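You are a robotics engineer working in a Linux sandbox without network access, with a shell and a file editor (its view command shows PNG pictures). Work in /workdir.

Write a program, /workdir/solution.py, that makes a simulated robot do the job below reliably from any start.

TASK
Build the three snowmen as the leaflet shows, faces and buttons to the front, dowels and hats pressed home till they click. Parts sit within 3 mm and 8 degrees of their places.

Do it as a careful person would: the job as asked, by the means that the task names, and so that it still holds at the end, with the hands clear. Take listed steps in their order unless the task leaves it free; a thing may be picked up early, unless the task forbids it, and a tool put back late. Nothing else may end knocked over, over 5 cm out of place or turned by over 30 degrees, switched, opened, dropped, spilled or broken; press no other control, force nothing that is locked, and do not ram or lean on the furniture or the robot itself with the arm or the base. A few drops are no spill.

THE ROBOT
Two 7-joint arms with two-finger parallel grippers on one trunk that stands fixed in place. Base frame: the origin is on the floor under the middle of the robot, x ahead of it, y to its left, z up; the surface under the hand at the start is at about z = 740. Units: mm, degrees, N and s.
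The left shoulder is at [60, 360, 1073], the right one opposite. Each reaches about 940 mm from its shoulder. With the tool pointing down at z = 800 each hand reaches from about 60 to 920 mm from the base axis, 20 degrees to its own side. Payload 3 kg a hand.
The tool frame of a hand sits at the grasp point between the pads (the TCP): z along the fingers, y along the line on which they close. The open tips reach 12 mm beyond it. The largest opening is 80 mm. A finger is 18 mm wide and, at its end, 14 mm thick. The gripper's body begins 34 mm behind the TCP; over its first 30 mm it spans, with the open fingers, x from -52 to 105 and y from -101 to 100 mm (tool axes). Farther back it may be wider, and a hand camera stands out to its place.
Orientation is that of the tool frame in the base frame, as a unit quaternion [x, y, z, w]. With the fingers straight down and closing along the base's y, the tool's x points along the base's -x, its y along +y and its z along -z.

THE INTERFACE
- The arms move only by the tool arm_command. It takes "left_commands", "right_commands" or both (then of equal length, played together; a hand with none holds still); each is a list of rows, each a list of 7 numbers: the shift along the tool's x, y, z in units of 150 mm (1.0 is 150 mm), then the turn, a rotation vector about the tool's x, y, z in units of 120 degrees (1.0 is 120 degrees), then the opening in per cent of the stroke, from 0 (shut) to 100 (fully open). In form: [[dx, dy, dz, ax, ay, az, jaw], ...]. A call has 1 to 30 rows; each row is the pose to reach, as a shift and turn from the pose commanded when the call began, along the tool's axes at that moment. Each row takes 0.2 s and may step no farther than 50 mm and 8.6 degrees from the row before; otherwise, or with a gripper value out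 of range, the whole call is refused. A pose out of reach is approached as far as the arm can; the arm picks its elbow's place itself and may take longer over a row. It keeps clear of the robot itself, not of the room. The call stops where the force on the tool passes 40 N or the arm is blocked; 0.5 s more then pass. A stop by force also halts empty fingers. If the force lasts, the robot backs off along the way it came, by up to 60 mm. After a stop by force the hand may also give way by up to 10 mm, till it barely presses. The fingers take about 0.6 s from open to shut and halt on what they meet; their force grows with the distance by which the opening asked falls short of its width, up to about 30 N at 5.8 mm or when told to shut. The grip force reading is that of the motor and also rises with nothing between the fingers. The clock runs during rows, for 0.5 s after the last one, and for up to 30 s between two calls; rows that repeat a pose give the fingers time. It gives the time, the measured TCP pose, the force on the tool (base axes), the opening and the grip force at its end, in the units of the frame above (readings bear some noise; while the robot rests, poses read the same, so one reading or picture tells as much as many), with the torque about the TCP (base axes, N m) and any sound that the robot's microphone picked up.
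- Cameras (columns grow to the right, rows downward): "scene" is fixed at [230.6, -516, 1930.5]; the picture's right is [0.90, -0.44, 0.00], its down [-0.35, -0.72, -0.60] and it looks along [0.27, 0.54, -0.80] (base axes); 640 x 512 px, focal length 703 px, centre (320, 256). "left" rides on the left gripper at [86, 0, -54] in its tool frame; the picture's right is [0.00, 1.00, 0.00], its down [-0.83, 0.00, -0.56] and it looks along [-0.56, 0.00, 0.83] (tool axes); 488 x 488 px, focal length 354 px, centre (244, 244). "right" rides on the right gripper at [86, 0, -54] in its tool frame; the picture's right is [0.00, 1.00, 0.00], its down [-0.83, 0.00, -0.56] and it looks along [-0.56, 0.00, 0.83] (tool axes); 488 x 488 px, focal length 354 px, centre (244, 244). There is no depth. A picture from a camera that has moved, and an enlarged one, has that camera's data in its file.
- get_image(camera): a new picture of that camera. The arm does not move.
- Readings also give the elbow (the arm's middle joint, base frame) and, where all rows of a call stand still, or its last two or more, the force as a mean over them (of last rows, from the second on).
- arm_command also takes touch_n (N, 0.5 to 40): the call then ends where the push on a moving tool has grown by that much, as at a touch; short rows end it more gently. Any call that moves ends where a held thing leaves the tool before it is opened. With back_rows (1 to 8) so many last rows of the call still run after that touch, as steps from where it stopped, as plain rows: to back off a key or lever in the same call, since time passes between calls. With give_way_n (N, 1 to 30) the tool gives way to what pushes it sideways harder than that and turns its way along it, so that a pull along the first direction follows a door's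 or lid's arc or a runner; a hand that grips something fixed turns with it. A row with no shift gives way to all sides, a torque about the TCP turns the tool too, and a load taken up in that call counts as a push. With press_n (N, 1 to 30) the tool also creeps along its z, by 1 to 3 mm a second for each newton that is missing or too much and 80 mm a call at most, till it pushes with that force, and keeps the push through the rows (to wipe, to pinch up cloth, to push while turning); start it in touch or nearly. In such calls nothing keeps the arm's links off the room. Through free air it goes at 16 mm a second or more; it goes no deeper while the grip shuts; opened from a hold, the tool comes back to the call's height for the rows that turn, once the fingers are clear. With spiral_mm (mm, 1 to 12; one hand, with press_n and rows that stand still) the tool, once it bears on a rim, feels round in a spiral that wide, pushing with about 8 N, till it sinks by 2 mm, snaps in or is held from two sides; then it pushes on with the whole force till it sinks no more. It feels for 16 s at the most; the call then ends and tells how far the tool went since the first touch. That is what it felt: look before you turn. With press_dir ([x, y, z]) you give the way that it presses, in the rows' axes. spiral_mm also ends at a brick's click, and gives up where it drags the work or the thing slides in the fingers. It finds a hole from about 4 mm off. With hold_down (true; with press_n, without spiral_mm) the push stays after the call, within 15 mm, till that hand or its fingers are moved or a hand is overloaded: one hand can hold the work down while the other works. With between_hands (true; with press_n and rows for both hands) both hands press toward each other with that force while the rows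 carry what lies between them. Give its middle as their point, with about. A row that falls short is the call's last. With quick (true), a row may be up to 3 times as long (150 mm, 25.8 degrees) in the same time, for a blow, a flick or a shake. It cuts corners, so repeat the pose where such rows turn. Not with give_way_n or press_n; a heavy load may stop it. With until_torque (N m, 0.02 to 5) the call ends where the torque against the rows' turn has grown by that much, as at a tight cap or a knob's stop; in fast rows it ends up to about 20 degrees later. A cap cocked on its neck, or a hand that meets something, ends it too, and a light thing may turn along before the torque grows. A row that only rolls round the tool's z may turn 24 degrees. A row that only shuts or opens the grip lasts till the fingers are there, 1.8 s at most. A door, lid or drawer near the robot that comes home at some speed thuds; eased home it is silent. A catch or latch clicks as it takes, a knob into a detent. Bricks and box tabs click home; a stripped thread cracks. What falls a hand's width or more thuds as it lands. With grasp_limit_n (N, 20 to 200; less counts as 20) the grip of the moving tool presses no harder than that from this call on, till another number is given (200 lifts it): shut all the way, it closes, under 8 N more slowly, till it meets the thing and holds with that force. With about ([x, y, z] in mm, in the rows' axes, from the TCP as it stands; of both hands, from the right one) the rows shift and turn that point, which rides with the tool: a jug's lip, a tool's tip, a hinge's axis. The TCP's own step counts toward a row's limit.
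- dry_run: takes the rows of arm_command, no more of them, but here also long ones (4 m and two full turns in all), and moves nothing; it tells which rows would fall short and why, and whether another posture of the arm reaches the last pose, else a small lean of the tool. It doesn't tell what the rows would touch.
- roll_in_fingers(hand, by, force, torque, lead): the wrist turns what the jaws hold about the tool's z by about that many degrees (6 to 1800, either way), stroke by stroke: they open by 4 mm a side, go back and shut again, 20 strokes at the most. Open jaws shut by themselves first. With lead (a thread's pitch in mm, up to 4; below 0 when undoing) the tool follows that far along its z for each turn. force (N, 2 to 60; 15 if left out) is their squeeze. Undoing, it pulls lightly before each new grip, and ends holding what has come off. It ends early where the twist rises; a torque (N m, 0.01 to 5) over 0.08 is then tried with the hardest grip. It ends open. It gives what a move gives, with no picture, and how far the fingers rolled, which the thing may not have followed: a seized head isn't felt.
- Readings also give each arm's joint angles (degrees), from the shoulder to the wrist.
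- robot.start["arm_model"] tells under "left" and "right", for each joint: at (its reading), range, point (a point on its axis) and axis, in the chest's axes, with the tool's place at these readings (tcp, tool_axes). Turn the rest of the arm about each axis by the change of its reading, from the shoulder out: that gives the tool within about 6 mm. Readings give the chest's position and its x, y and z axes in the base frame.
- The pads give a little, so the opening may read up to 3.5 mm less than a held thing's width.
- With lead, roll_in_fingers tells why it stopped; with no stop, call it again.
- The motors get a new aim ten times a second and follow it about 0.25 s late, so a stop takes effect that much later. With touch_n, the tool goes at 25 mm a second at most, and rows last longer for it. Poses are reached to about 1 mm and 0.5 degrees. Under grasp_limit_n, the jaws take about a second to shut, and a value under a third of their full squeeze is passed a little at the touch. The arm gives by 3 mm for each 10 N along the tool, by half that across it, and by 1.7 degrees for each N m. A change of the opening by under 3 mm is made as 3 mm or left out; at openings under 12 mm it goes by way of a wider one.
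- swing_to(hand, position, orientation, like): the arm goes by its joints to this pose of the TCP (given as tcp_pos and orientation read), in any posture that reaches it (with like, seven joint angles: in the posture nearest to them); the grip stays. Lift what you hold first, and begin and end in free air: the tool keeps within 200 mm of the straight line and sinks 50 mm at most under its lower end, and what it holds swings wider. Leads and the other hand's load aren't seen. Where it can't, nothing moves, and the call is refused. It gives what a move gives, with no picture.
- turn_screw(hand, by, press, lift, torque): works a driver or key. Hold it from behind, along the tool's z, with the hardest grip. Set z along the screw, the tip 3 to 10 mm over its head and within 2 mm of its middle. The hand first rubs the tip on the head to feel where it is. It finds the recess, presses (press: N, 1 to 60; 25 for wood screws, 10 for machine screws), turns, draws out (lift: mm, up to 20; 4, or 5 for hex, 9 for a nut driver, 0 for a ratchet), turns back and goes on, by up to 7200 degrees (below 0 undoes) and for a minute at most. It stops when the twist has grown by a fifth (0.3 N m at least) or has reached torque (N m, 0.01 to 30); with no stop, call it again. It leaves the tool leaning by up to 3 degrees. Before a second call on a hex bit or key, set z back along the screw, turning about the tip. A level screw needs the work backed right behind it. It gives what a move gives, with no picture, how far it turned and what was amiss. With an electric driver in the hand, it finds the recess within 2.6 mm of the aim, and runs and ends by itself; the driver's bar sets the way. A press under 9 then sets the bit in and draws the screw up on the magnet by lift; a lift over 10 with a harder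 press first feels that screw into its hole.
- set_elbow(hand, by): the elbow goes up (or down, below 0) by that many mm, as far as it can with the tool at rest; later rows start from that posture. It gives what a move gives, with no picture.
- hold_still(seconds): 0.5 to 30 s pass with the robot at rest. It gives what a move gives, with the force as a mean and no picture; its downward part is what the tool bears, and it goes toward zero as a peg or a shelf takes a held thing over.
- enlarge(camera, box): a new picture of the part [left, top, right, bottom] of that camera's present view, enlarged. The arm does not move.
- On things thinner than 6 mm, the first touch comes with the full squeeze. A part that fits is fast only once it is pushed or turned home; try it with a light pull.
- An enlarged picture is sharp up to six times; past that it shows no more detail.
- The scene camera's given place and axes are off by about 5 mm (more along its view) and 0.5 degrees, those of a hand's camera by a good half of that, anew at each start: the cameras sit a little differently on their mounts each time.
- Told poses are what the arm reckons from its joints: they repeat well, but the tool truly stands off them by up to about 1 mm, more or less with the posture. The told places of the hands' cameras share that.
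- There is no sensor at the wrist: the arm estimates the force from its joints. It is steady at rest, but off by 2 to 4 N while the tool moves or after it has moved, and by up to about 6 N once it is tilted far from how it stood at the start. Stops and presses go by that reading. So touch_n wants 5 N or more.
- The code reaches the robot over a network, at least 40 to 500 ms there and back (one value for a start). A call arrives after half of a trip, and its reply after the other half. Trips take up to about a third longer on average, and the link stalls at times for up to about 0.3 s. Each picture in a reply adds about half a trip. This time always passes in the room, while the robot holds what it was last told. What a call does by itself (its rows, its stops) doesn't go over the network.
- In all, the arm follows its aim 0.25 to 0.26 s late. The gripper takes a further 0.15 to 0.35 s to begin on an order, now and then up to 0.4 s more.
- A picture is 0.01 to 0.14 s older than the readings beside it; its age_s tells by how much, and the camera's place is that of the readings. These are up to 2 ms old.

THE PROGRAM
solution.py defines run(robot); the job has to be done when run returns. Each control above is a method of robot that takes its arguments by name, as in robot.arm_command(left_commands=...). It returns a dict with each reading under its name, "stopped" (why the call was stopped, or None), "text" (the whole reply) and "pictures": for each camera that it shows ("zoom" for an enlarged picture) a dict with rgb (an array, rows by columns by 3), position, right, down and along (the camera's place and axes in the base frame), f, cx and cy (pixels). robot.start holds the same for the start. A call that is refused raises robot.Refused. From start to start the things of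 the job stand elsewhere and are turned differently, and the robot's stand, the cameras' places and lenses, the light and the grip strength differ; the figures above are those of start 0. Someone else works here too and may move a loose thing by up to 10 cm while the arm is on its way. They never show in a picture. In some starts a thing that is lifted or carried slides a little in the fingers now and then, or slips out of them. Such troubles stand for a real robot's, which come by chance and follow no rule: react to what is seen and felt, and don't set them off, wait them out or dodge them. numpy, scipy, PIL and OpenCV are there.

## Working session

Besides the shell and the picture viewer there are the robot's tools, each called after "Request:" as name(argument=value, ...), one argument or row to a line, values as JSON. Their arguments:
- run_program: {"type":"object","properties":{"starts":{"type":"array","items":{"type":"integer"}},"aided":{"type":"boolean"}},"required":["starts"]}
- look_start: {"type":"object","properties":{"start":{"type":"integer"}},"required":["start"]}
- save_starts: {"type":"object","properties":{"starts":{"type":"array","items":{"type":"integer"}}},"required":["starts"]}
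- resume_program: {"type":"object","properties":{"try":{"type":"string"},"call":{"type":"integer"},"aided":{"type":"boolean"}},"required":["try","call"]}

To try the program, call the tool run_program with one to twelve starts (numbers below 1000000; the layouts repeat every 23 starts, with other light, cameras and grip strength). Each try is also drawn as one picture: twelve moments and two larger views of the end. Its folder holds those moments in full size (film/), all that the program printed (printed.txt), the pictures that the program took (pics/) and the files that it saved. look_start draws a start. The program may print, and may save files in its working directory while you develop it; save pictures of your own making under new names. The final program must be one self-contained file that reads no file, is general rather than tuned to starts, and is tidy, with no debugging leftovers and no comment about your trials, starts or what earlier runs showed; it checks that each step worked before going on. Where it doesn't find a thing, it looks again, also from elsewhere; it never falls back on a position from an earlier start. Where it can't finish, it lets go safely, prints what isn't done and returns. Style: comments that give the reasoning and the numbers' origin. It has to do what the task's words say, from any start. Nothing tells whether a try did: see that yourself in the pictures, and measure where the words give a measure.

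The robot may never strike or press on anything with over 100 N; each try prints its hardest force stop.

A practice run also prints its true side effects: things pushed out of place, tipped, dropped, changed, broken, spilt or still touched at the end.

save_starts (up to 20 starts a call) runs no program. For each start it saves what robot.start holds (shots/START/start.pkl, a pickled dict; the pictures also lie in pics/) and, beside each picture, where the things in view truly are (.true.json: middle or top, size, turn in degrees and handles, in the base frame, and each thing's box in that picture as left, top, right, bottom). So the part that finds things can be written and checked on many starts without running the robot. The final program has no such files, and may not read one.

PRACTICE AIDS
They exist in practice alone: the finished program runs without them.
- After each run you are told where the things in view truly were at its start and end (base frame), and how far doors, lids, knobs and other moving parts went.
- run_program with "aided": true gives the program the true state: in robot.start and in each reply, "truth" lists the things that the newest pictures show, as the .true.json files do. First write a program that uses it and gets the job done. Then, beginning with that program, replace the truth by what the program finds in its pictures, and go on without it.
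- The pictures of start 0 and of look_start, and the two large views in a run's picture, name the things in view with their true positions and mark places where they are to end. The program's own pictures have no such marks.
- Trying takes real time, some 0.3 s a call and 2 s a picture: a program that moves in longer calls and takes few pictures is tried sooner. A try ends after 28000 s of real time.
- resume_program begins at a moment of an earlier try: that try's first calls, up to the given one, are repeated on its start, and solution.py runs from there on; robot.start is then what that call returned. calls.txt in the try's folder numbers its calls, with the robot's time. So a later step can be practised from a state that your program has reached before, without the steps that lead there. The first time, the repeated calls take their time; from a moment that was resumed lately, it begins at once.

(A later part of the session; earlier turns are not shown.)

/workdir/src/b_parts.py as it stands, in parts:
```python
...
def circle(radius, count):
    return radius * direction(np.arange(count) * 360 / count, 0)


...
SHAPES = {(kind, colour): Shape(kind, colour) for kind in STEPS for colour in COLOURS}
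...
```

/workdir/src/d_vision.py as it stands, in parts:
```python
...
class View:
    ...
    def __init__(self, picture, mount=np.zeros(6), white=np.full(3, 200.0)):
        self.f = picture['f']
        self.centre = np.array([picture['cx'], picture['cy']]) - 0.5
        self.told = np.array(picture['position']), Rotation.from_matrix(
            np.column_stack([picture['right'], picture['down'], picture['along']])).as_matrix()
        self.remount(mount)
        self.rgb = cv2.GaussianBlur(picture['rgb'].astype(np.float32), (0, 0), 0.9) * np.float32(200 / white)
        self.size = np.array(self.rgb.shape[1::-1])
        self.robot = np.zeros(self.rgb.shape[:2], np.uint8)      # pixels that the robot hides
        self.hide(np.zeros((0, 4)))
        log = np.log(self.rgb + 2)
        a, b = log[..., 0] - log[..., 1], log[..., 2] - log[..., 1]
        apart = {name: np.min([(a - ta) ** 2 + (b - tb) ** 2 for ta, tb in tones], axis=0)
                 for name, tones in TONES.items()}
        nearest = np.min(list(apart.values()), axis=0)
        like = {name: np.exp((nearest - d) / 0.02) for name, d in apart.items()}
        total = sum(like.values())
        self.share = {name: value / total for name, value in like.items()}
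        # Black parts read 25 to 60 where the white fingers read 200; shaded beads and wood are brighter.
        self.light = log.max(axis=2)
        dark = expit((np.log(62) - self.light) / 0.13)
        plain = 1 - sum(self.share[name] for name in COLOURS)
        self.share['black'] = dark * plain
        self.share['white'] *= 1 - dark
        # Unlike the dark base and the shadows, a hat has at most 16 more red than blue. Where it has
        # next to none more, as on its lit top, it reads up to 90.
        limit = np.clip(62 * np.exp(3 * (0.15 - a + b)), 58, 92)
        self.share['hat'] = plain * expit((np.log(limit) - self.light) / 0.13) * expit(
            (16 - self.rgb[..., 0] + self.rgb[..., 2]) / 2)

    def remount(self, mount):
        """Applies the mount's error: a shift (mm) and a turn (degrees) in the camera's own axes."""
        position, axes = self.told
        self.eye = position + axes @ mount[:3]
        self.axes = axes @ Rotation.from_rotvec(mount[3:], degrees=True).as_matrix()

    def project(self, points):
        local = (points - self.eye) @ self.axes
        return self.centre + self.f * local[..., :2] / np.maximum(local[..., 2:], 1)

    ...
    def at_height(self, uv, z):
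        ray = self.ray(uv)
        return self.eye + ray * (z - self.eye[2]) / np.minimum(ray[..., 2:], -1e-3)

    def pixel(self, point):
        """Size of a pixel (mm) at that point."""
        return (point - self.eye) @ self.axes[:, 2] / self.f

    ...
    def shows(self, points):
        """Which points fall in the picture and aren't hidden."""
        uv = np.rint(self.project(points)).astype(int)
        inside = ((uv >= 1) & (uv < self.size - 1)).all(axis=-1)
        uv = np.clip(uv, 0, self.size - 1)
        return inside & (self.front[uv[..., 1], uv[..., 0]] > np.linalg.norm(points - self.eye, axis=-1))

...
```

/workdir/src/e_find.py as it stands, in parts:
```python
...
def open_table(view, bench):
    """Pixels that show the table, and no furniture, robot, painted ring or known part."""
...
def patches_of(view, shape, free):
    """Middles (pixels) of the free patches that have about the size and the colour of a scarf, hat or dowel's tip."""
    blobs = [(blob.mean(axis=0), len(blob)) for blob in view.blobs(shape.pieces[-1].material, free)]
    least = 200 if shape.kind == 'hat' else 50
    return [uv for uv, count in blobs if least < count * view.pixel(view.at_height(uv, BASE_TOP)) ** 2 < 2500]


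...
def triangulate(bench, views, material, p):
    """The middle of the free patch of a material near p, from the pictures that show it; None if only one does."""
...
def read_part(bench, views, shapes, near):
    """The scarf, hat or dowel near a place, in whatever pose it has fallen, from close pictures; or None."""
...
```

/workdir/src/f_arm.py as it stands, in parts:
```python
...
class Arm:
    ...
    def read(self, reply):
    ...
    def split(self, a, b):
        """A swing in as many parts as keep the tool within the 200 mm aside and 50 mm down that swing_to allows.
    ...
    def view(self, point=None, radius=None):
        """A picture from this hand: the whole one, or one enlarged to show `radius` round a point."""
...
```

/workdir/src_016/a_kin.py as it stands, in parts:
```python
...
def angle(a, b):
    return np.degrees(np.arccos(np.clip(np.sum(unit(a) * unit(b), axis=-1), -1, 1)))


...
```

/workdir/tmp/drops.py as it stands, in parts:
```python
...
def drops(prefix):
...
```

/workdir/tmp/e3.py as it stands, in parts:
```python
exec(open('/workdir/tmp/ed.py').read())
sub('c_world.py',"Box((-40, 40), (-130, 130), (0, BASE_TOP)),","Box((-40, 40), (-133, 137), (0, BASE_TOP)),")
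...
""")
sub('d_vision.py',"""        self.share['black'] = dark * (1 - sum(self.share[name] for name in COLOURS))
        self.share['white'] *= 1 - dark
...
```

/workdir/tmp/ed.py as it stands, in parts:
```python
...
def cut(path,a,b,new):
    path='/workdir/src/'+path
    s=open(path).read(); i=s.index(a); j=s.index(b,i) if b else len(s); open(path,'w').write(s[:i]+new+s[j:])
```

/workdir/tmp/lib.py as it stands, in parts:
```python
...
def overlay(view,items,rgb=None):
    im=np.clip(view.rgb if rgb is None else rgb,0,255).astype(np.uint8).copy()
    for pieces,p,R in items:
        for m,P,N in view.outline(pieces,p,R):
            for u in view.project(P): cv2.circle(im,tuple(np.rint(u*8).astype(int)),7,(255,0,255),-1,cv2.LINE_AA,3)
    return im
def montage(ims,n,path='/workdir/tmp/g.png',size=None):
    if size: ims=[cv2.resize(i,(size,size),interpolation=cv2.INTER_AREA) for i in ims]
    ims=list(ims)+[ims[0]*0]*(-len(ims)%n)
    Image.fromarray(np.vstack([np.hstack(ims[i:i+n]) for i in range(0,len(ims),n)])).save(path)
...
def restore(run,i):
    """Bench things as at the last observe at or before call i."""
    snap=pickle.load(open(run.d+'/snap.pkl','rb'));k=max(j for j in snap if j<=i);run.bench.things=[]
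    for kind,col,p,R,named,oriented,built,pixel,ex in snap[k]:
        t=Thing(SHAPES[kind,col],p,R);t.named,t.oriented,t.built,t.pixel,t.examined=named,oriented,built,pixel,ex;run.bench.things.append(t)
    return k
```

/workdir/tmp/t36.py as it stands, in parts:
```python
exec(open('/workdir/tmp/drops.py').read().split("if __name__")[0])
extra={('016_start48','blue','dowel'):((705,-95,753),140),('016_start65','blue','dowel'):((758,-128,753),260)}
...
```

```bash
cd /workdir && cat src/f_arm.py; cat exp/dev.py exp/drop.py mk.sh
```

```text
# ---------------------------------------------------------------- one arm

class Trouble(Exception):
    """A step went wrong; the job looks again and tries anew."""


class Arm:
    """Moves one arm clear of the bench, and takes pictures with its camera."""

    # Starting postures for the search: three elbow swivels, both wrist bends, three rolls of the hand.
    SEEDS = np.array([(-swivel, 20, swivel, 115, bend, 50, roll)
                      for swivel in (-35, 0, 35) for bend in (-50, 50) for roll in (-165, -45, 75)], float)

    def __init__(self, robot, side, bench):
        self.robot, self.side, self.bench = robot, side, bench
        start = robot.start
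        self.chain = Chain(start['arm_model'][side], start['chest position'], start['chest axes'])
        self.limbs = self.limb_spheres()
        self.other = None
        self.mount = np.zeros(6)
        # The open fingers, which are white, show in the lower corners of the hand camera's picture.
        rgb = start['pictures'][side]['rgb']
        self.white = np.median(np.hstack([rgb[405:425, 2:12], rgb[405:425, 476:486]]).reshape(-1, 3), axis=0)
        self.held = self.hold = None        # the thing in the fingers, and its pose in the tool frame
        self.pick = None                    # where and how it was taken
        self.jaw = self.gripped = WIDEST    # the opening asked for, and that read at the last grasp
        self.shunned = np.zeros((0, 7))     # postures that couldn't be got to, or that have led to a bump
        self.read(start)
        self.aim = self.p, self.R

    def limb_spheres(self):
        """Spheres round the links, as (link, spheres in the model's posture); sizes from pictures."""
        points, axes = self.chain.points, self.chain.axes
        shoulder, bend, elbow, wrist, flange = points[[1, 2, 3, 5, 6]]
        forearm = axes[4] * np.sign(axes[4] @ (wrist - elbow))
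        back = -self.chain.tool_axes[:, 2]
        return [(2, np.array([(*shoulder + (bend - shoulder) * share, 65) for share in (0.5, 0.75, 1)])),
                (3, np.array([(*elbow + side * axes[3], 62) for side in (-50, 50)]
                             + [(*wrist - run * forearm, 62) for run in (240, 310, 380)])),
                (4, np.array([(*wrist - run * forearm - side * axes[5], 50)
                              for run, side in ((0, 0), (0, 75), (80, 75), (160, 50))])),
                (5, np.array([(*flange + run * back, 50) for run in (70, 115)]))]

    def spheres(self, q):
        R, t = self.chain.links(q)
        return np.concatenate([carried(balls, t[:, link], R[:, link]) for link, balls in self.limbs], axis=1)

    def body(self):
        """Spheres round the whole arm as it stands now."""
        hand = np.array([(0, y, -70, 50) for y in (-65, 0, 65)] + [(0, 0, -15, 55), (85, 0, -65, 30)], float)
        return np.vstack([self.spheres(self.q)[0], carried(hand, self.p, self.R)])

    def read(self, reply):
        self.p = np.array(reply[self.side + '_tcp_pos'], float)
        self.R = Rotation.from_quat(reply[self.side + '_orientation']).as_matrix()
        self.q = np.array(reply[self.side + '_joint angles'], float)
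        self.width, self.squeeze = reply[self.side + '_grip_width'], reply[self.side + '_finger_force']
        if self.held:
            self.held.p, self.held.R = self.p + self.R @ self.hold[0], self.R @ self.hold[1]
        return reply

    def has_lost(self):
        """The fingers close further once a hard part has left them; a soft one pushes back with about 2 N."""
        return self.squeeze < 0.55 if self.held.shape.is_soft else self.width < self.gripped / 2

    # ---- planning

    def limb_room(self, q):
        """Clearance of the links, less 15 mm since the elbow doesn't follow the plan exactly."""
        balls, others = self.spheres(q), np.vstack([TRUNK, self.other.body(), self.bench.balls([self.held])])
        return np.minimum(self.bench.room(balls), between(balls, others)) - 15

    def clearance(self, q):
        """Clearance of the whole arm and what it holds, in each posture."""
        p, R = self.chain.tool(q)
        hand = carried(np.array([(0, y, -60, 75) for y in (-50, 50)], float), p, R)
        least = [self.limb_room(q), between(hand, np.vstack([TRUNK, self.other.body()])),
                 self.bench.hand_room(p, R, max(self.jaw, self.width), [self.held])]
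        if self.held:
            balls = carried(carried(self.held.shape.balls, *self.hold), p, R)
            least += [self.bench.room(balls), between(balls, self.bench.balls([self.held]))]
        return np.min(least, axis=0)

    def reaches(self, p, R):
        """A quick first test of tool poses, by the wrist, which lies 207 mm behind the TCP.

        It has to be within the 807 mm that the arm's links add up to, and clear of the furniture.
        """
        wrist = p - 207 * R[..., 2]
        room = np.min([box.distance(self.bench.local(wrist)) for box in OBSTACLES], axis=0)
        return (np.linalg.norm(wrist - self.chain.points[1], axis=-1) < 800) & (room > 60)

    def postures(self, p, R, way=()):
        """For each tool pose: a posture that reaches it, and its cost (inf if there is none).

        With `way`, a list of shifts from the poses, the tool has to pass all these places in straight
        moves, and the posture is that at the last. The cost is seconds of travel plus a toll for strained joints.
        """
        chain = self.chain
        wrist = p - 207 * R[:, :, 2] - chain.points[1]
        heading = np.degrees(np.arctan2(wrist[:, 1], wrist[:, 0])) * chain.axes[0, 2]
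        seeds = self.SEEDS + heading[:, None, None] * np.eye(7)[0]
        seeds = np.concatenate([seeds, np.broadcast_to(self.q, (len(p), 1, 7))], axis=1)
        pose = np.repeat(np.nonzero(self.reaches(p, R))[0], seeds.shape[1])
        q, toll = seeds[np.unique(pose)].reshape(-1, 7), np.zeros(len(pose))
        best, cost = np.zeros((len(p), 7)), np.full(len(p), np.inf)
        for i, shift in enumerate([0, *way]):
            if not len(q):
                return best, cost
            q, miss = chain.solve(q, (p + shift)[pose], R[pose], 6 if i else 24, keep=6 if i else 9)
            pose, q, toll = (values[miss < 1] for values in (pose, q, toll))
            if len(q):
                room = self.limb_room(q)
                margin = np.minimum(q - chain.low, chain.high - q)
                strain = (np.maximum(0, 25 - margin) ** 2).sum(axis=1) / 100
                strain += np.maximum(0, 30 - room) / 15 + np.maximum(0, 8 - room)
                toll = np.maximum(toll, strain)
                pose, q, toll = (values[room > 0] for values in (pose, q, toll))
        # Postures near the seeds' plain one keep the elbow up and the moves between them short.
        total = toll + np.abs(q - self.q).max(axis=1, initial=0) / 40 + (np.abs(q[:, 2]) + np.abs(q[:, 4]) / 2) / 60
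        total += np.maximum(0, np.abs(q[:, 2]) - 75) / 4 + 40 * (cdist(q, self.shunned, 'chebyshev') < 14).sum(axis=1)
        for i in np.argsort(-total):
            best[pose[i]], cost[pose[i]] = q[i], total[i]
        return best, cost

    def swing_room(self, a, b):
        """Least clearance while the joints go straight from a to b, but for that near a tight start or end."""
        q = np.linspace(a, b, 3 + int(np.abs(b - a).max() / 2))     # 2 degrees move the hand by up to 30 mm
        room = self.clearance(q)
        at_ends, tight = room[[0, -1]], np.minimum(room[1:], room[:-1]) < 30
        if room.min() > 0 and tight.any():
            finer = np.linspace(q[:-1][tight], q[1:][tight], 5)[1:4].reshape(-1, 7)
            q, room = np.vstack([q, finer]), np.append(room, self.clearance(finer))
        # The arm strays from the line by next to nothing at its ends, and the more the farther from them.
        due = (at_ends - 1.5 + 0.5 * cdist(q, [a, b], 'chebyshev')).min(axis=1)
        return room[room < due].min(initial=FAR)

    def detours(self, goal, spread, random):
        """Postures at both ends of a swing and in between, with the tool raised and moved aside by chance."""
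        shares = np.vstack([np.zeros((8, 7)), np.ones((8, 7)), random.uniform(0.1, 0.9, (16, 7))])
        q = self.q + (goal - self.q) * shares
        p, R = self.chain.tool(q)
        p += random.normal(0, spread, p.shape) + random.uniform(20, 240, (len(p), 1)) * Z
        return self.chain.solve(q + random.normal(0, spread / 8, q.shape), p, R, 8, keep=6)[0]

    def route(self, goal, refused=()):
        """The quickest chain of free swings to a posture. Where it finds none, it tries wider and passes closer."""
        random = np.random.default_rng(len(refused))
        nodes, rooms = np.array([self.q, goal]), {}
        for spread, margin in (0, 22), (20, 22), (50, 22), (70, 16), (90, 11), (90, 7), (120, 4):
            if spread:
                nodes = np.vstack([nodes, self.detours(goal, spread, random)])
            room = self.clearance(nodes)
            seconds = 1.5 + cdist(nodes, nodes, 'chebyshev') / 40       # as timed: 40 degrees a second
            seconds[2 + np.nonzero(room[2:] < margin)[0]] = np.inf
            for ends in refused:
                start, end = cdist(ends, nodes, 'chebyshev') < 4
                seconds[np.ix_(end, start)] = np.inf
            # Only the swings of the best chain so far are tested; 60 tests take about a second.
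            for _ in range(60):
                before = dijkstra(seconds, indices=1, return_predecessors=True)[1]
                if before[0] < 0:
                    break
                path = [0]
                while path[-1] != 1:
                    path.append(before[path[-1]])
                for a, b in zip(path, path[1:]):
                    if (a, b) not in rooms:
                        rooms[a, b] = self.swing_room(nodes[a], nodes[b])
                    if rooms[a, b] < margin:
                        seconds[b, a] = np.inf
                        break
                else:
                    return [q for a, b in zip(path, path[1:]) for q in self.split(nodes[a], nodes[b])]
        self.shun(goal)
        raise Trouble('no free way for the arm')

    def split(self, a, b):
        """A swing in as many parts as keep the tool within the 200 mm aside and 50 mm down that swing_to allows.

        The robot may also change the tool's lean evenly and not as the joints would; the two have to be alike.
        """
        p, R = self.chain.tool(np.linspace(a, b, 15))
        aside = np.linalg.norm(p - np.linspace(p[0], p[-1], 15), axis=1).max()
        down = p[[0, -1], 2].min() - p[:, 2].min()
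        if aside < 170 and down < 35 and angle(R[:, 2], np.linspace(R[0, 2], R[-1, 2], 15)).max() < 4:
            return [b]
        return self.split(a, (a + b) / 2) + self.split((a + b) / 2, b)

    # ---- moving

    def swing(self, goal):
        """Goes through free air to a posture, by another way if the robot refuses one."""
        refused = []
        while len(refused) < 4:
            for q in self.route(goal, refused):
                (p,), (R,) = self.chain.tool(q)
                try:
                    reply = self.read(self.robot.swing_to(hand=self.side, position=p.tolist(), like=q.tolist(),
                                                          orientation=Rotation.from_matrix(R).as_quat().tolist()))
                except self.robot.Refused:
                    refused.append([self.q, q])
                    break
                self.aim = (self.p, self.R) if reply['stopped'] else (p, R)
                if reply['stopped']:
                    if 'left the tool' not in reply['stopped']:
                        self.shun(goal)
                    raise Trouble(reply['stopped'])
            else:
                return
        self.shun(goal)
        raise Trouble('the robot refuses the way')

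    def shun(self, q):
        self.shunned = np.vstack([self.shunned, q])

    def line(self, p, R=None, pace=30.0, jaw=None, **options):
        """Goes straight to a pose by `pace` mm a row at most, there sets the opening if one is given."""
        p0, R0 = self.aim
        R = R0 if R is None else R
        shift, spin = (p - p0) @ R0, turn_between(R0, R) @ R0
        count = int(min(np.ceil(max(np.linalg.norm(shift) / pace, np.linalg.norm(spin) / 6)), 29))
        steps = [((i + 1) / count, self.jaw) for i in range(count)]
        if jaw is not None or not steps:
            self.jaw = self.jaw if jaw is None else min(jaw, WIDEST)
            steps.append((1, self.jaw))
        rows = [[*(share * shift / 150).tolist(), *(share * spin / 120).tolist(), 100 * float(opening) / WIDEST]
                for share, opening in steps]
        reply = self.read(self.robot.arm_command(**{self.side + '_commands': rows}, **options))
        # Rows count from the pose last commanded; a stop or a press makes that the pose reached.
        self.aim = (self.p, self.R) if reply['stopped'] or 'press_n' in options else (p, R)
        return reply

    def feel(self, p, R=None, force=7, pace=30.0):
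        """Goes straight toward a pose till it meets something.

        The force reading jumps by some newtons as a move begins, so a stop far from the goal is tried again.
        """
        last = np.inf
        while True:
            reply = self.line(p, R, pace, touch_n=force)
            left = np.linalg.norm(self.p - p)
            if not reply['stopped'] or left < 3 or left > last - 1.5 or 'left the tool' in reply['stopped']:
                return reply
            last = left

    def holding(self, p, R):
        """The tool's pose when the part that it holds has this one."""
        tool = R @ self.hold[1].T
        return p - tool @ self.hold[0], tool

    def grip(self, jaw):
        return self.line(self.aim[0], jaw=jaw)

    def pinch(self, width):
        """Grips a soft part with about 2 N. Where the fingers overshoot or press too little, they open and try again."""
        for share in 0.91, 0.895, 0.895, 0.88:
            replies = [self.grip(jaw) for jaw in (width + 1, share * width, share * width)]
            if self.width > (share - 0.01) * width and self.squeeze > 1.4 and not replies[-1]['stopped']:
                return

    # ---- looking

    def view(self, point=None, radius=None):
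        """A picture from this hand: the whole one, or one enlarged to show `radius` round a point."""
        if point is None:
            reply = self.robot.get_image(camera=self.side)
        else:
            lean = self.R @ turn(Y, -CAMERA_LEAN)
            local = (point - self.p - self.R @ CAMERA_PLACE) @ lean
            half = int(np.clip(354 * (radius + 4) / max(local[2], 1), 42, 244))
            middle = np.clip(244 + 354 * np.array([local[1], -local[0]]) / max(local[2], 1), half, 488 - half)
            left, top = int(middle[0]) - half, int(middle[1]) - half
            reply = self.robot.enlarge(camera=self.side, box=[left, top, left + 2 * half, top + 2 * half])
        return self.seen(reply['pictures'][self.side if point is None else 'zoom'])

    def seen(self, picture):
        """The camera is placed by the tool's reading, so that the arm's own small errors cancel in a grasp."""
        view = View(dict(picture, position=self.p + self.R @ CAMERA_PLACE), self.mount, self.white)
        for box in fingers(self.width):
            grown = box.middle + (box.grid() - box.middle) * (1 + 1.2 / box.half)
            view.paint(view.robot, self.p + grown @ self.R.T, 1)
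        others = self.other.body()
        view.discs(view.robot, others, np.ones(len(others)))
        view.hide(self.bench.balls())
        return view

    def camera_poses(self, point, azimuth, elevation, distance):
        """Tool poses whose camera looks at the point along these headings and dips; both ways up."""
        R = np.concatenate([hand_axes(azimuth + 180, elevation - 90 + CAMERA_LEAN),
                            hand_axes(azimuth, 90 - elevation + CAMERA_LEAN)])
        sight = np.tile(direction(azimuth, -elevation) * np.reshape(distance, (-1, 1)), (2, 1))
        return point - sight - R @ CAMERA_PLACE, R

# ---- development wrapper
import pickle, traceback, time
np.set_printoptions(suppress=True,precision=1,linewidth=200)
LOG=[];LIMIT=[2200,14]
class Spy:
    def __init__(s,r): s.r=r; s.start=r.start; s.Refused=r.Refused; s.t=0; s.truth={}; s.note(r.start)
    def note(s,r):
        for t in r.get('truth') or []: s.truth[t['name']]=t
    def __getattr__(s,n):
        def f(**k):
            if s.t>LIMIT[0] or sum('TROUBLE' in l for l in DEV)>LIMIT[1]: raise RuntimeError('dev limit')
            try: r=getattr(s.r,n)(**k)
            except s.Refused as e:
                LOG.append((n,k,str(e))); note('   call',len(LOG),'REFUSED',e); raise
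            s.t=r.get('t',s.t); s.note(r)
            LOG.append((n,k,dict(r,pictures={c:{a:b for a,b in p.items() if a!='rgb'} for c,p in (r.get('pictures') or {}).items()})))
            ex=[l for l in r['text'].split('\n') if l.startswith('heard')]
            if r.get('stopped') or ex: note('   call',len(LOG),n,'stopped:',(r.get('stopped') or '')[:60],ex)
            return r
        return f
DEV=[]
def note(*a):
    s=' '.join(str(x) for x in a); DEV.append(s)
def wrap(cls,name,after=None):
    old=getattr(cls,name)
    def new(self,*a,**k):
        n0=len(LOG)
        try: r=old(self,*a,**k)
        except Trouble as e:
            note(f'[{n0}-{len(LOG)}] t{self.robot.t:.0f}',name,'TROUBLE',e); raise
        note(f'[{n0}-{len(LOG)}] t{self.robot.t:.0f}',name,after(self,r,*a,**k) if after else ''); return r
    setattr(cls,name,new)
def lean(R): return [int(round(x)) for x in(np.degrees(np.arctan2(R[1,0],R[0,0])),np.degrees(np.arctan2(R[2,0],-R[2,2])),90-angle(R[2],Y))]
def desc(j,t):
    s=f"{t.shape.name}{'' if t.named else '?'}{'' if t.oriented else '~'} {t.p} tilt {angle(t.R[:,2],Z):.1f} yaw {(np.degrees(np.arctan2(t.R[1,0],t.R[0,0]))+270)%360-180:.1f}"
    for n,x in j.robot.truth.items():
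        w=n.split()
        if w[0]==t.shape.colour and t.shape.kind in w: s+=f" | T {x['centre']} {x['tilt']} {x['yaw']}"
    return s
wrap(Job,'calibrate',lambda j,r,a:f'{a.mount.round(2).tolist()} {j.bench.origin} {j.bench.axes[1,0]*57.3:.2f} white {a.white}')
wrap(Job,'survey',lambda j,r,*a:'; '.join(f"{t.shape.name}{j.bench.local(t.p).round().astype(int).tolist()}" for t in j.bench.things if not t.built))
wrap(Job,'examine',lambda j,r,t:desc(j,t)+('' if t in j.bench.things else ' removed'))
wrap(Job,'grasp',lambda j,r,a,t,p:f'{t.shape.name} {a.side} {p.destination.__name__} cost {p.cost:.0f} {lean(p.pick.R)} hold {a.hold[0]} w {a.width}/{p.width}')
wrap(Job,'gauge_hold',lambda j,r,a,*x,**k:f'hold {a.hold[0]} axis {a.hold[1][:,2].round(3).tolist()} w {a.width} tool {lean(a.R)}')
wrap(Job,'sight_guide',lambda j,r,a,p:f'{r[0]} {r[1].round(3).tolist()}')
wrap(Job,'set_down',lambda j,r,a,g:'')
wrap(Job,'release',lambda j,r,*a:desc(j,r))
wrap(Job,'enter');wrap(Job,'lift');wrap(Job,'settle')
wrap(Job,'inspect',lambda j,r,t,a:desc(j,t)+f' high {t.p[2]-j.bench.seat(t.shape)[0][2]:.1f} {r}')
wrap(Job,'approach',lambda j,r,*a:f'cost {r.cost:.1f}')
wrap(Job,'lean_of',lambda j,r,t,a:desc(j,t)+f' lean {r:.1f}')
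wrap(Job,'build',lambda j,r,s:f'{s.name} {r}')
SNAP={}
_observe=observe
def observe(bench,view,held=None):
    SNAP[len(LOG)]=[(t.shape.kind,t.shape.colour,t.p.copy(),t.R.copy(),t.named,t.oriented,t.built,t.pixel,t.examined) for t in bench.things]
    _observe(bench,view,held)
_run=run
def run(robot):
    try: _run(Spy(robot))
    except Exception: print(traceback.format_exc()[-300:])
    finally:
        pickle.dump((dict(robot.start,pictures={c:{a:b for a,b in p.items() if a!='rgb'} for c,p in robot.start['pictures'].items()}),LOG),open('log.pkl','wb')); pickle.dump(SNAP,open('snap.pkl','wb')); open('dev.txt','w').write('\n'.join(DEV)+'\n')

# ---- fault injection: opens the jaws during a carry
LIMIT[:]=[3200,70]
_approach=Job.approach
DROPPED=set()
def approach(self,arm,destination,gap):
    sh=arm.held.shape
    rng=np.random.default_rng([int(abs(self.robot.start['right_tcp_pos'][1])*10),list(SHAPES.values()).index(sh)])
    if sh not in DROPPED and rng.random()<(0.15 if sh.is_bead else 0.55):
        DROPPED.add(sh);mode=rng.choice([0,.3,.6,.85,1])
        choice=destination(arm,arm.held,Holds(arm.hold[0][None],arm.hold[1][None],0),gap).best()
        if np.isfinite(choice.cost):
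            if mode:
                way=[arm.q]+arm.route(choice.posture);at=mode*(len(way)-1);i=min(int(at),len(way)-2)
                arm.swing(way[i]+(way[i+1]-way[i])*(at-i))
            jaw=arm.jaw;arm.grip(arm.width+14);arm.grip(jaw)
            note('DROP',sh.name,mode,self.bench.local(arm.held.p).round())
            raise Trouble('dropped on purpose')
    return _approach(self,arm,destination,gap)
Job.approach=approach
wrap(Job,'make_room',lambda j,r,t:t.shape.name)
#!/bin/bash
cd /workdir; if [ "$1" = dev ]; then cat src/*.py exp/dev.py $2 > solution.py; else cat src/*.py > solution.py; fi; python3 tmp/chk.py; wc -l solution.py
```

```bash
cd /workdir && cat tmp/drops.py tmp/lib.py tmp/ed.py; nproc; free -g; ls runs | tr '\n' ' '
```

```text
# dataset of dropped things: (run, shape name, truth, picture calls)
exec(open('/workdir/tmp/lib.py').read())
def drops(prefix):
    out=[]
    for d in sorted(glob.glob(f'/workdir/runs/{prefix}_*')):
        run=d.split('/')[-1];r=Run(run);call=0
        lines=open(d+'/dev.txt').read().split('\n')
        for j,l in enumerate(lines):
            m=re.match(r'\[\d+-(\d+)\]',l) or re.match(r' +call (\d+)',l)
            if m: call=max(call,int(m[1]))
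            if l.startswith('DROP'):
                _,c,k=l.split()[:3]
                nxt=next((int(m[1]) for x in lines[j:] if (m:=re.match(rf'\[(\d+)-\d+\] t\d+ grasp {c} {k}',x))),len(r.L))
                t0=next(int(m[1]) for x in lines[j:] if (m:=re.match(r'\[\d+-(\d+)\]',x)))
                pics=[]
                for i in range(t0+1,nxt+1):
                    n,kk,rr=r.L[i-1]
                    if n=='get_image':
                        for t in rr.get('truth') or []:
                            if t['name'].split()[0]==c and k in t['name']: pics.append((i,t))
                out.append((r,run,c,k,pics,nxt<len(r.L)))
    return out
if __name__=='__main__':
    ims=[]
    for r,run,c,k,pics,ok in drops(sys.argv[1]):
        if k not in sys.argv[2]: continue
        if not pics: print(run,c,k,'never in view');continue
        best=None
        for i,t in pics[:14]:
            v=r.view(i);p=np.array(t['centre']);uv=v.project(p)
            if v.shows(p[None])[0] and (uv>40).all() and (uv<448).all() and (best is None or v.pixel(p)<best[0]): best=v.pixel(p),i,uv,t
        t=pics[0][1]
        print(run[-2:],c,k,r.bench.local(np.array(t['centre'])).round(),t['tilt'],t['yaw'],len(pics),'pics',ok,best and best[1])
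        if best and (not ok or len(sys.argv)>3):
            px,i,uv,t=best;h=(100 if k=='dowel' else 45)/px;im=pic(r.d,r.L,i)['rgb']
            M=np.array([[150/h,0,150-uv[0]*150/h],[0,150/h,150-uv[1]*150/h]]);im=cv2.warpAffine(im,M,(300,300),flags=cv2.INTER_CUBIC)
            cv2.putText(im,f'{run[-2:]} {c} {i}',(4,14),0,.5,(255,255,0));ims.append(im)
    montage(ims,min(5,len(ims)))
import pickle,json,sys,time,glob
for _f in sorted(glob.glob('/workdir/src/*.py')): exec(compile(open(_f).read(),_f,'exec'))
from PIL import Image
np.set_printoptions(suppress=True,precision=2,linewidth=200)
def overlay(view,items,rgb=None):
    im=np.clip(view.rgb if rgb is None else rgb,0,255).astype(np.uint8).copy()
    for pieces,p,R in items:
        for m,P,N in view.outline(pieces,p,R):
            for u in view.project(P): cv2.circle(im,tuple(np.rint(u*8).astype(int)),7,(255,0,255),-1,cv2.LINE_AA,3)
    return im
def montage(ims,n,path='/workdir/tmp/g.png',size=None):
    if size: ims=[cv2.resize(i,(size,size),interpolation=cv2.INTER_AREA) for i in ims]
    ims=list(ims)+[ims[0]*0]*(-len(ims)%n)
    Image.fromarray(np.vstack([np.hstack(ims[i:i+n]) for i in range(0,len(ims),n)])).save(path)
def truth(s):
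    T={}
    for c in ['scene','left','right']:
        for t in json.load(open(f'/workdir/shots/{s}/pics/000_{c}.true.json'))['things']: T[t['name']]=t
    return T
def start(s): return pickle.load(open(f'/workdir/shots/{s}/start.pkl','rb'))
def logview(l,mount=np.zeros(6),white=np.full(3,185.)):
    h=l['cam'];r=l['read'];p=np.array(r[h+'_tcp_pos']);R=Rotation.from_quat(r[h+'_orientation']).as_matrix()
    v=View(dict(l,position=p+R@CAMERA_PLACE),mount,white)
    for box in fingers(r[h+'_grip_width']):
        v.paint(v.robot,p+(box.middle+(box.grid()-box.middle)*(1+1.2/box.half))@R.T,1)
    v.hide(np.zeros((0,4)));v.tool=p,R
    return v
exec(open('/workdir/tmp/rp.py').read())
import re
class Run:
    """Views of a logged run, with the mounts that it had found."""
    def __init__(s,run):
        s.d,s.S,s.L=load(run);s.start=s.S;s.bench=b=Bench();s.arms={h:Arm(s,h,b) for h in('left','right')}
        s.arms['left'].other,s.arms['right'].other=s.arms['right'],s.arms['left']
        for h,l in zip(('left','right'),[l for l in open(s.d+'/dev.txt') if ' calibrate [' in l]):
            m=re.search(r'calibrate (\[.*?\]) \[(.*?)\] (\S+)',l);s.arms[h].mount=np.array(eval(m[1]));b.origin=np.array(m[2].split(),float);b.axes=turn(Z,float(m[3]))
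    def view(s,i):
        r=next((r for n,k,r in s.L[:i][::-1] if not isinstance(r,str) and 'left_tcp_pos' in r),s.S)
        for a in s.arms.values(): a.read(r)
        s.arm=s.arms[s.L[i-1][1]['camera']]
        return s.arm.seen(pic(s.d,s.L,i))
    def truth(s,i):
        T={}
        for n,k,r in s.L[:i]:
            if not isinstance(r,str):
                for t in r.get('truth') or []: T[t['name']]=t
        return T
def restore(run,i):
    """Bench things as at the last observe at or before call i."""
    snap=pickle.load(open(run.d+'/snap.pkl','rb'));k=max(j for j in snap if j<=i);run.bench.things=[]
    for kind,col,p,R,named,oriented,built,pixel,ex in snap[k]:
        t=Thing(SHAPES[kind,col],p,R);t.named,t.oriented,t.built,t.pixel,t.examined=named,oriented,built,pixel,ex;run.bench.things.append(t)
    return k
def sub(path,a,b):
    path='/workdir/src/'+path
    s=open(path).read(); assert s.count(a)==1,(path,s.count(a),a); open(path,'w').write(s.replace(a,b))
def cut(path,a,b,new):
    path='/workdir/src/'+path
    s=open(path).read(); i=s.index(a); j=s.index(b,i) if b else len(s); open(path,'w').write(s[:i]+new+s[j:])
2
               total        used        free      shared  buff/cache   available
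Mem:               3           0           3           0           0           3
Swap:              0           0           0
003_start3 004_start3 005_start3 006_start1 006_start22 007_start0 008_start0 009_start0 010_start0 011_start0 011_start10 011_start5 012_start0 012_start18 012_start2 012_start3 012_start4 012_start9 013_start18 013_start3 014_start0 014_start1 014_start11 014_start15 014_start21 014_start22 014_start4 014_start7 015_start24 015_start29 015_start30 015_start31 015_start34 015_start35 015_start36 015_start37 015_start38 015_start39 015_start40 015_start44 016_start46 016_start48 016_start49 016_start50 016_start51 016_start55 016_start56 016_start64 016_start65 016_start66 
```

```bash
cd /workdir && time python3 tmp/t36.py
```

```text
46 green dowel [ 164. -243.  776.] t116 patch 5/5 false 1 px 0.5,0.8 0s green dowel True err [-0.3  1.  -0.3] tilt 116
48 blue dowel [ 106. -270.  753.] t90 patch 3/3 false 0
48 green scarf [ 30.  43. 773.] t0 patch 5/5 false 2
48 blue scarf [ 53. 249. 753.] t180 patch 2/2 false 0
49 green scarf [ 25.  37. 773.] t0 patch 23/23 false 4
51 blue scarf [ 53. -38. 753.] t0 patch 5/5 false 0
51 green hat [123. -99. 763.] t106 patch 7/7 false 17 px 0.5,0.6 1s green hat True err [ 0.5  0.2 -0. ] tilt 108
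55 red scarf [ 56.  35. 762.] t36 patch 6/6 false 1 px 0.4,0.6 0s red scarf True err [-1.8 -0.6 -0.7] tilt 36
55 green hat [  27. -200.  763.] t106 patch 3/3 false 2 px 0.4,0.6 1s green hat True err [-0.1  0.5  0. ] tilt 108
56 red dowel [129. -53. 753.] t90 patch 5/5 false 0 px 0.3,0.4 0s NONE
56 red hat [-32.  34. 782.] t0 patch 2/2 false 41
64 green scarf [ 27.  39. 773.] t0 patch 21/21 false 0
64 blue scarf [-59. 279. 753.] t0 patch 1/1 false 0
64 red hat [-141.  -36.  756.] t104 patch 0/10 false 160
64 green hat [-59. -36. 761.] t0 patch 9/9 false 143 px 0.5,0.8 1s green hat True err [-1.5  3.3 -3.7] tilt 172
65 blue dowel [ 110. -253.  753.] t90 patch 2/7 false 3 px 0.9,1.0 0s blue dowel True err [-2.2 -2.   2.5] tilt 97
66 green scarf [ 27.  40. 773.] t0 patch 14/14 false 0
66 blue scarf [-159.  380.  744.] t0 patch 2/2 false 0 px 0.5,0.9 0s blue scarf True err [-0.7 -1.1  1.8] tilt 7
66 red hat [-54.   6. 765.] t104 patch 4/6 false 50 px 0.5,0.6 1s red hat True err [-1.3 -0.8 -0.7] tilt 108
real	0m29.197s
user	0m28.273s
sys	0m0.884s
```

```bash
cd /workdir && cat > tmp/t37.py <<'EOF'
exec(open('/workdir/tmp/drops.py').read().split("if __name__")[0])
ims=[]
for r,run,c,k,pics,ok in drops('016'):
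    if k!='hat' or run[-2:] not in ('64','56','66','51'): continue
    P=np.array(pics[0][1]['centre'],float)
    n=0
    for i,t in pics:
        v=r.view(i)
        if v.shows(P+circle(25,8)).all() and v.pixel(P)<1.3:
            uv=np.rint(v.project(P)).astype(int)
            im=np.clip(v.rgb*1.3,0,255).astype(np.uint8);sh=(np.dstack([v.share['hat']]*3)*255).astype(np.uint8)
            cv2.putText(im,f'{run[-2:]} {c} {i}',(4,20),0,.7,(255,255,0))
            ims+=[im,sh];n+=1
            m=(v.share['hat']>.5)&(v.share['mat']>.3)
            print(run,c,i,'hat px',v.rgb[uv[1],uv[0]].round(),'matish',m.sum(),np.median(v.rgb[m],axis=0) if m.any() else '')
            if n==1+(run[-2:]=='64'): break
montage(ims,4,size=400)
EOF
python3 tmp/t37.py
```

```text
016_start51 green 735 hat px [26. 28. 23.] matish 3767 [42.74 65.51 51.89]
016_start56 red 728 hat px [40. 39. 39.] matish 45116 [49.03 74.21 59.63]Traceback (most recent call last):
  File "/workdir/tmp/t37.py", line 5, in <module>
    P=np.array(pics[0][1]['centre'],float)
               ~~~~^^^
IndexError: list index out of range
```

View /workdir/tmp/g.png

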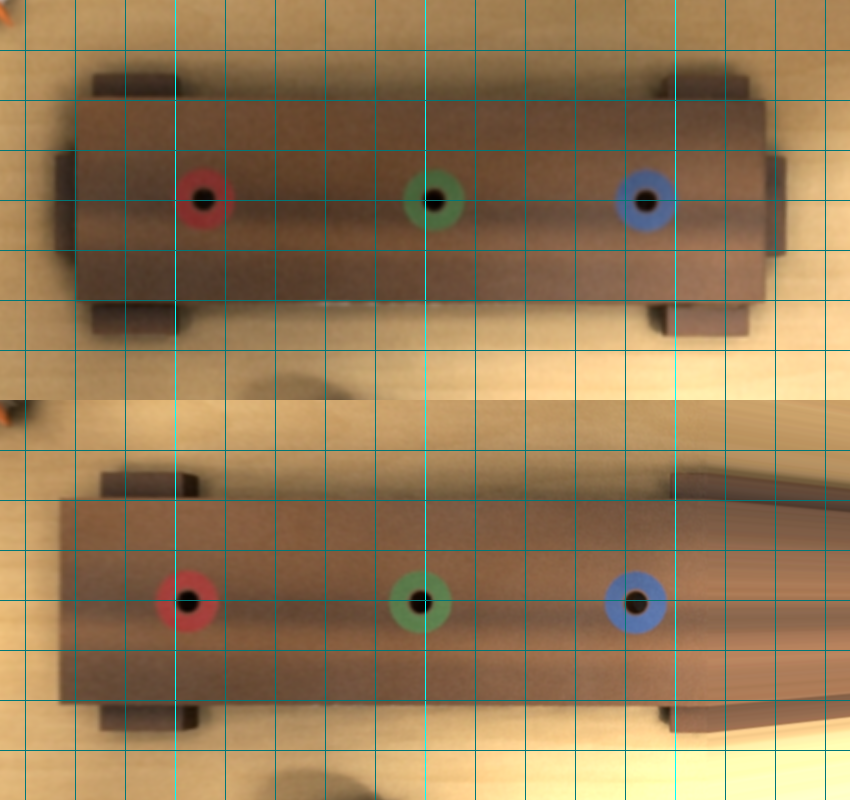

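```bash
cd /workdir && sed -i "s/if k!='hat' or run/if not pics or k!='hat' or run/" tmp/t37.py && python3 tmp/t37.py
```

```text
016_start51 green 735 hat px [26. 28. 23.] matish 3767 [42.74 65.51 51.89]
016_start56 red 728 hat px [40. 39. 39.] matish 45116 [49.03 74.21 59.63]
016_start64 red 793 hat px [74. 25. 24.] matish 77410 [37.74 56.6  44.47]
016_start64 red 796 hat px [41. 28. 27.] matish 93843 [49.13 73.62 59.97]
016_start64 green 871 hat px [42. 40. 40.] matish 24376 [49.44 72.87 57.63]
016_start64 green 874 hat px [31. 27. 22.] matish 59318 [51.27 75.73 59.95]
016_start66 red 842 hat px [30. 28. 26.] matish 40671 [51.31 77.15 62.48]
```

View /workdir/tmp/g.png

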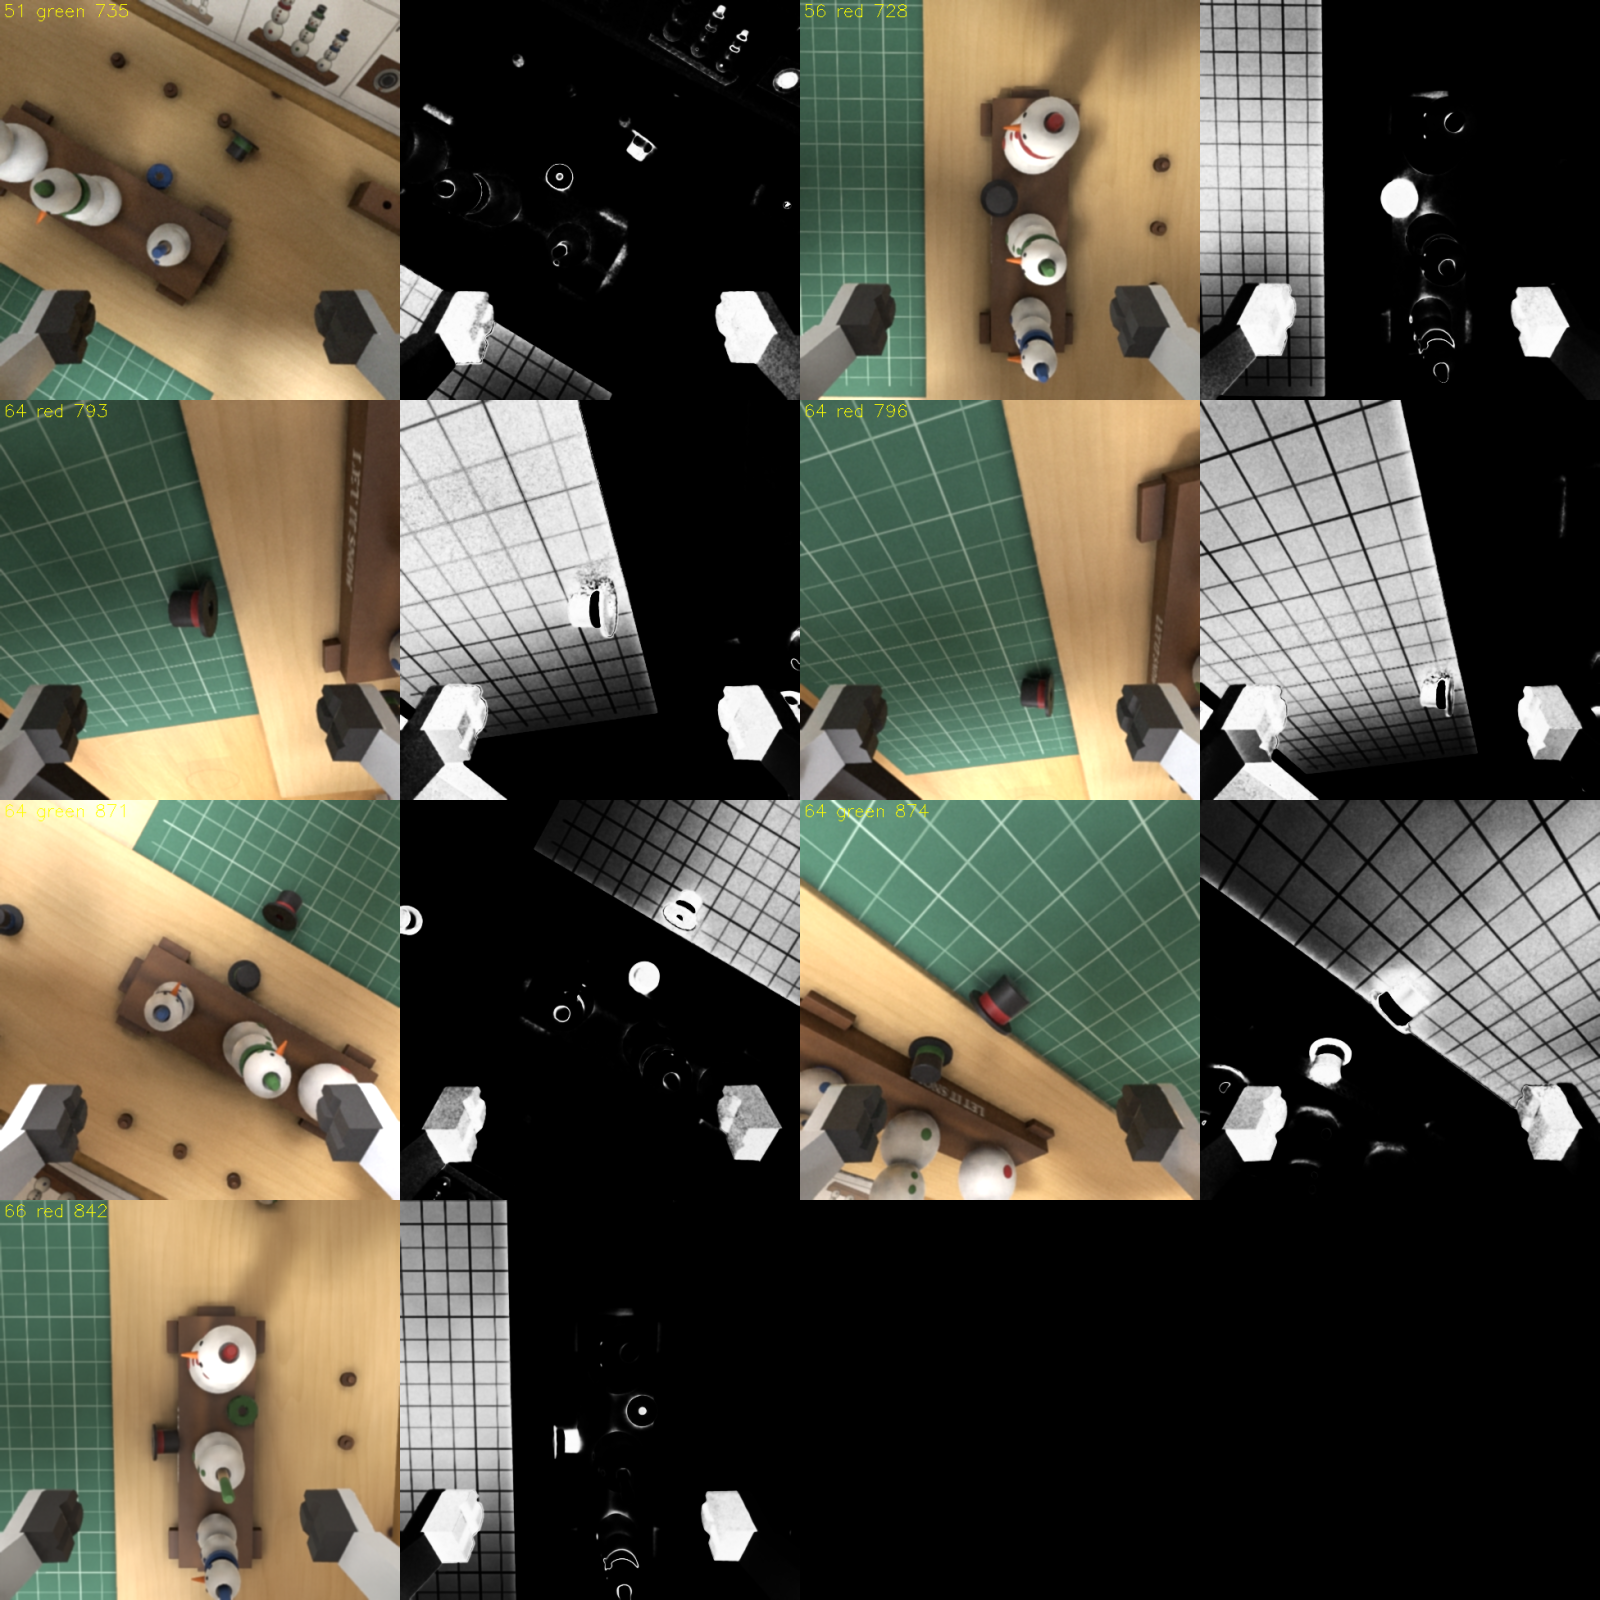

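```bash
cd /workdir && cat > tmp/e4.py <<'EOF'
exec(open('/workdir/tmp/ed.py').read())
cut('d_vision.py',"        # Unlike the dark base and the shadows","    def remount",'''        # A hat is grey: the dark base and the shadows have over 16 more red than blue, and the mat over 9
        # more green than red. Where it is quite grey, as on its lit top, it reads up to 90.
        red, green, blue = np.moveaxis(self.rgb, 2, 0)
        grey = expit((16 - red + blue) / 2) * expit((9 - green + red) / 1.5)
        limit = np.clip(62 * np.exp(3 * (0.15 - a + b)), 58, 92)
        self.share['hat'] = plain * grey * expit((np.log(limit) - self.light) / 0.13)

''')
EOF
python3 tmp/e4.py
cat > tmp/t38.py <<'EOF'
exec(open('/workdir/tmp/drops.py').read().split("if __name__")[0])
ims=[]
for r,run,c,k,pics,ok in drops('016'):
    if not pics or (run[-2:],c,k) not in (('56','red','dowel'),('64','green','hat')): continue
    sh=SHAPES[k,c];b=r.bench
    P=np.array(pics[0][1]['centre'],float);pics=[x for x in pics if np.linalg.norm(P-x[1]['centre'])<2][:30]
    vs=[]
    for i,t in pics:
        restore(r,i);b.things=[x for x in b.things if x.built or np.linalg.norm(x.p-P)>(80 if k=='dowel' else 30) and x.shape is not sh]
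        v=r.view(i)
        if v.shows(P+circle(25,8)).all() and v.pixel(P)<1.3:
            st=[v.at_height(uv,760) for uv in patches_of(v,sh,open_table(v,b))]
            near=[s for s in st if np.linalg.norm(s-P)<(85 if k=='dowel' else 30)]
            vs.append((v.pixel(P),v,near,len(st)-len(near),i))
    vs.sort(key=lambda x:x[0]);vs=[x for x in vs if x[2]]
    pair=next(((x,y) for n,y in enumerate(vs) for x in vs[:n] if angle(x[1].eye-P,y[1].eye-P)>35),None)
    views=[pair[0][1],pair[1][1]]
    print(run,P,pair[0][4],pair[1][4],pair[0][2],[(t.shape.name,t.p) for t in b.things if not t.built])
    m=triangulate(b,views,sh.pieces[-1].material,pair[0][2][0]);print('middle',m)
    x=read_part(b,views,[sh],pair[0][2][0])
    for v in views:
        ims+=[overlay(v,[(x.shape.pieces,x.p,x.R)] if x else []),(np.dstack([v.share[sh.pieces[-1].material]]*2+[open_table(v,b)*.4])*255).astype(np.uint8)]
montage(ims,4,size=440)
EOF
python3 tmp/t38.py
```

```text
016_start56 [779. 122. 753.] 74 69 [array([794.35, 167.12, 760.  ])] [('red ball', array([717.32, 503.3 , 774.65])), ('green ball', array([549.59, 361.49, 770.83])), ('blue ball', array([810.22, 523.72, 767.12])), ('blue ball', array([800.25, 385.54, 767.21])), ('red head', array([824.6 , 649.08, 757.74])), ('blue belly', array([733.52, 398.25, 763.71])), ('blue head', array([657.21, 357.09, 761.47])), ('blue belly', array([674.5 , 648.02, 755.07])), ('green ball', array([545.63, 232.58, 770.97])), ('blue scarf', array([794.58, 244.47, 760.02])), ('green dowel', array([ 795.55, -204.16,  874.  ])), ('blue dowel', array([794.64, -81.95, 857.02])), ('blue hat', array([654.02, -58.87, 754.85])), ('green hat', array([ 673.84, -177.98,  755.67])), ('blue head', array([881.53, -88.86, 752.55])), ('blue hat', array([ 663.27, -109.33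,  764.16]))]
middle [793.8  169.74 762.37]
016_start64 [541. 139. 761.] 986 1031 [array([540.39, 140.75, 760.  ])] [('blue head', array([ 914.91, -151.54,  752.52])), ('blue head', array([ 874.4 , -130.01,  752.56]))]
middle [542.61 139.98 752.21]
```

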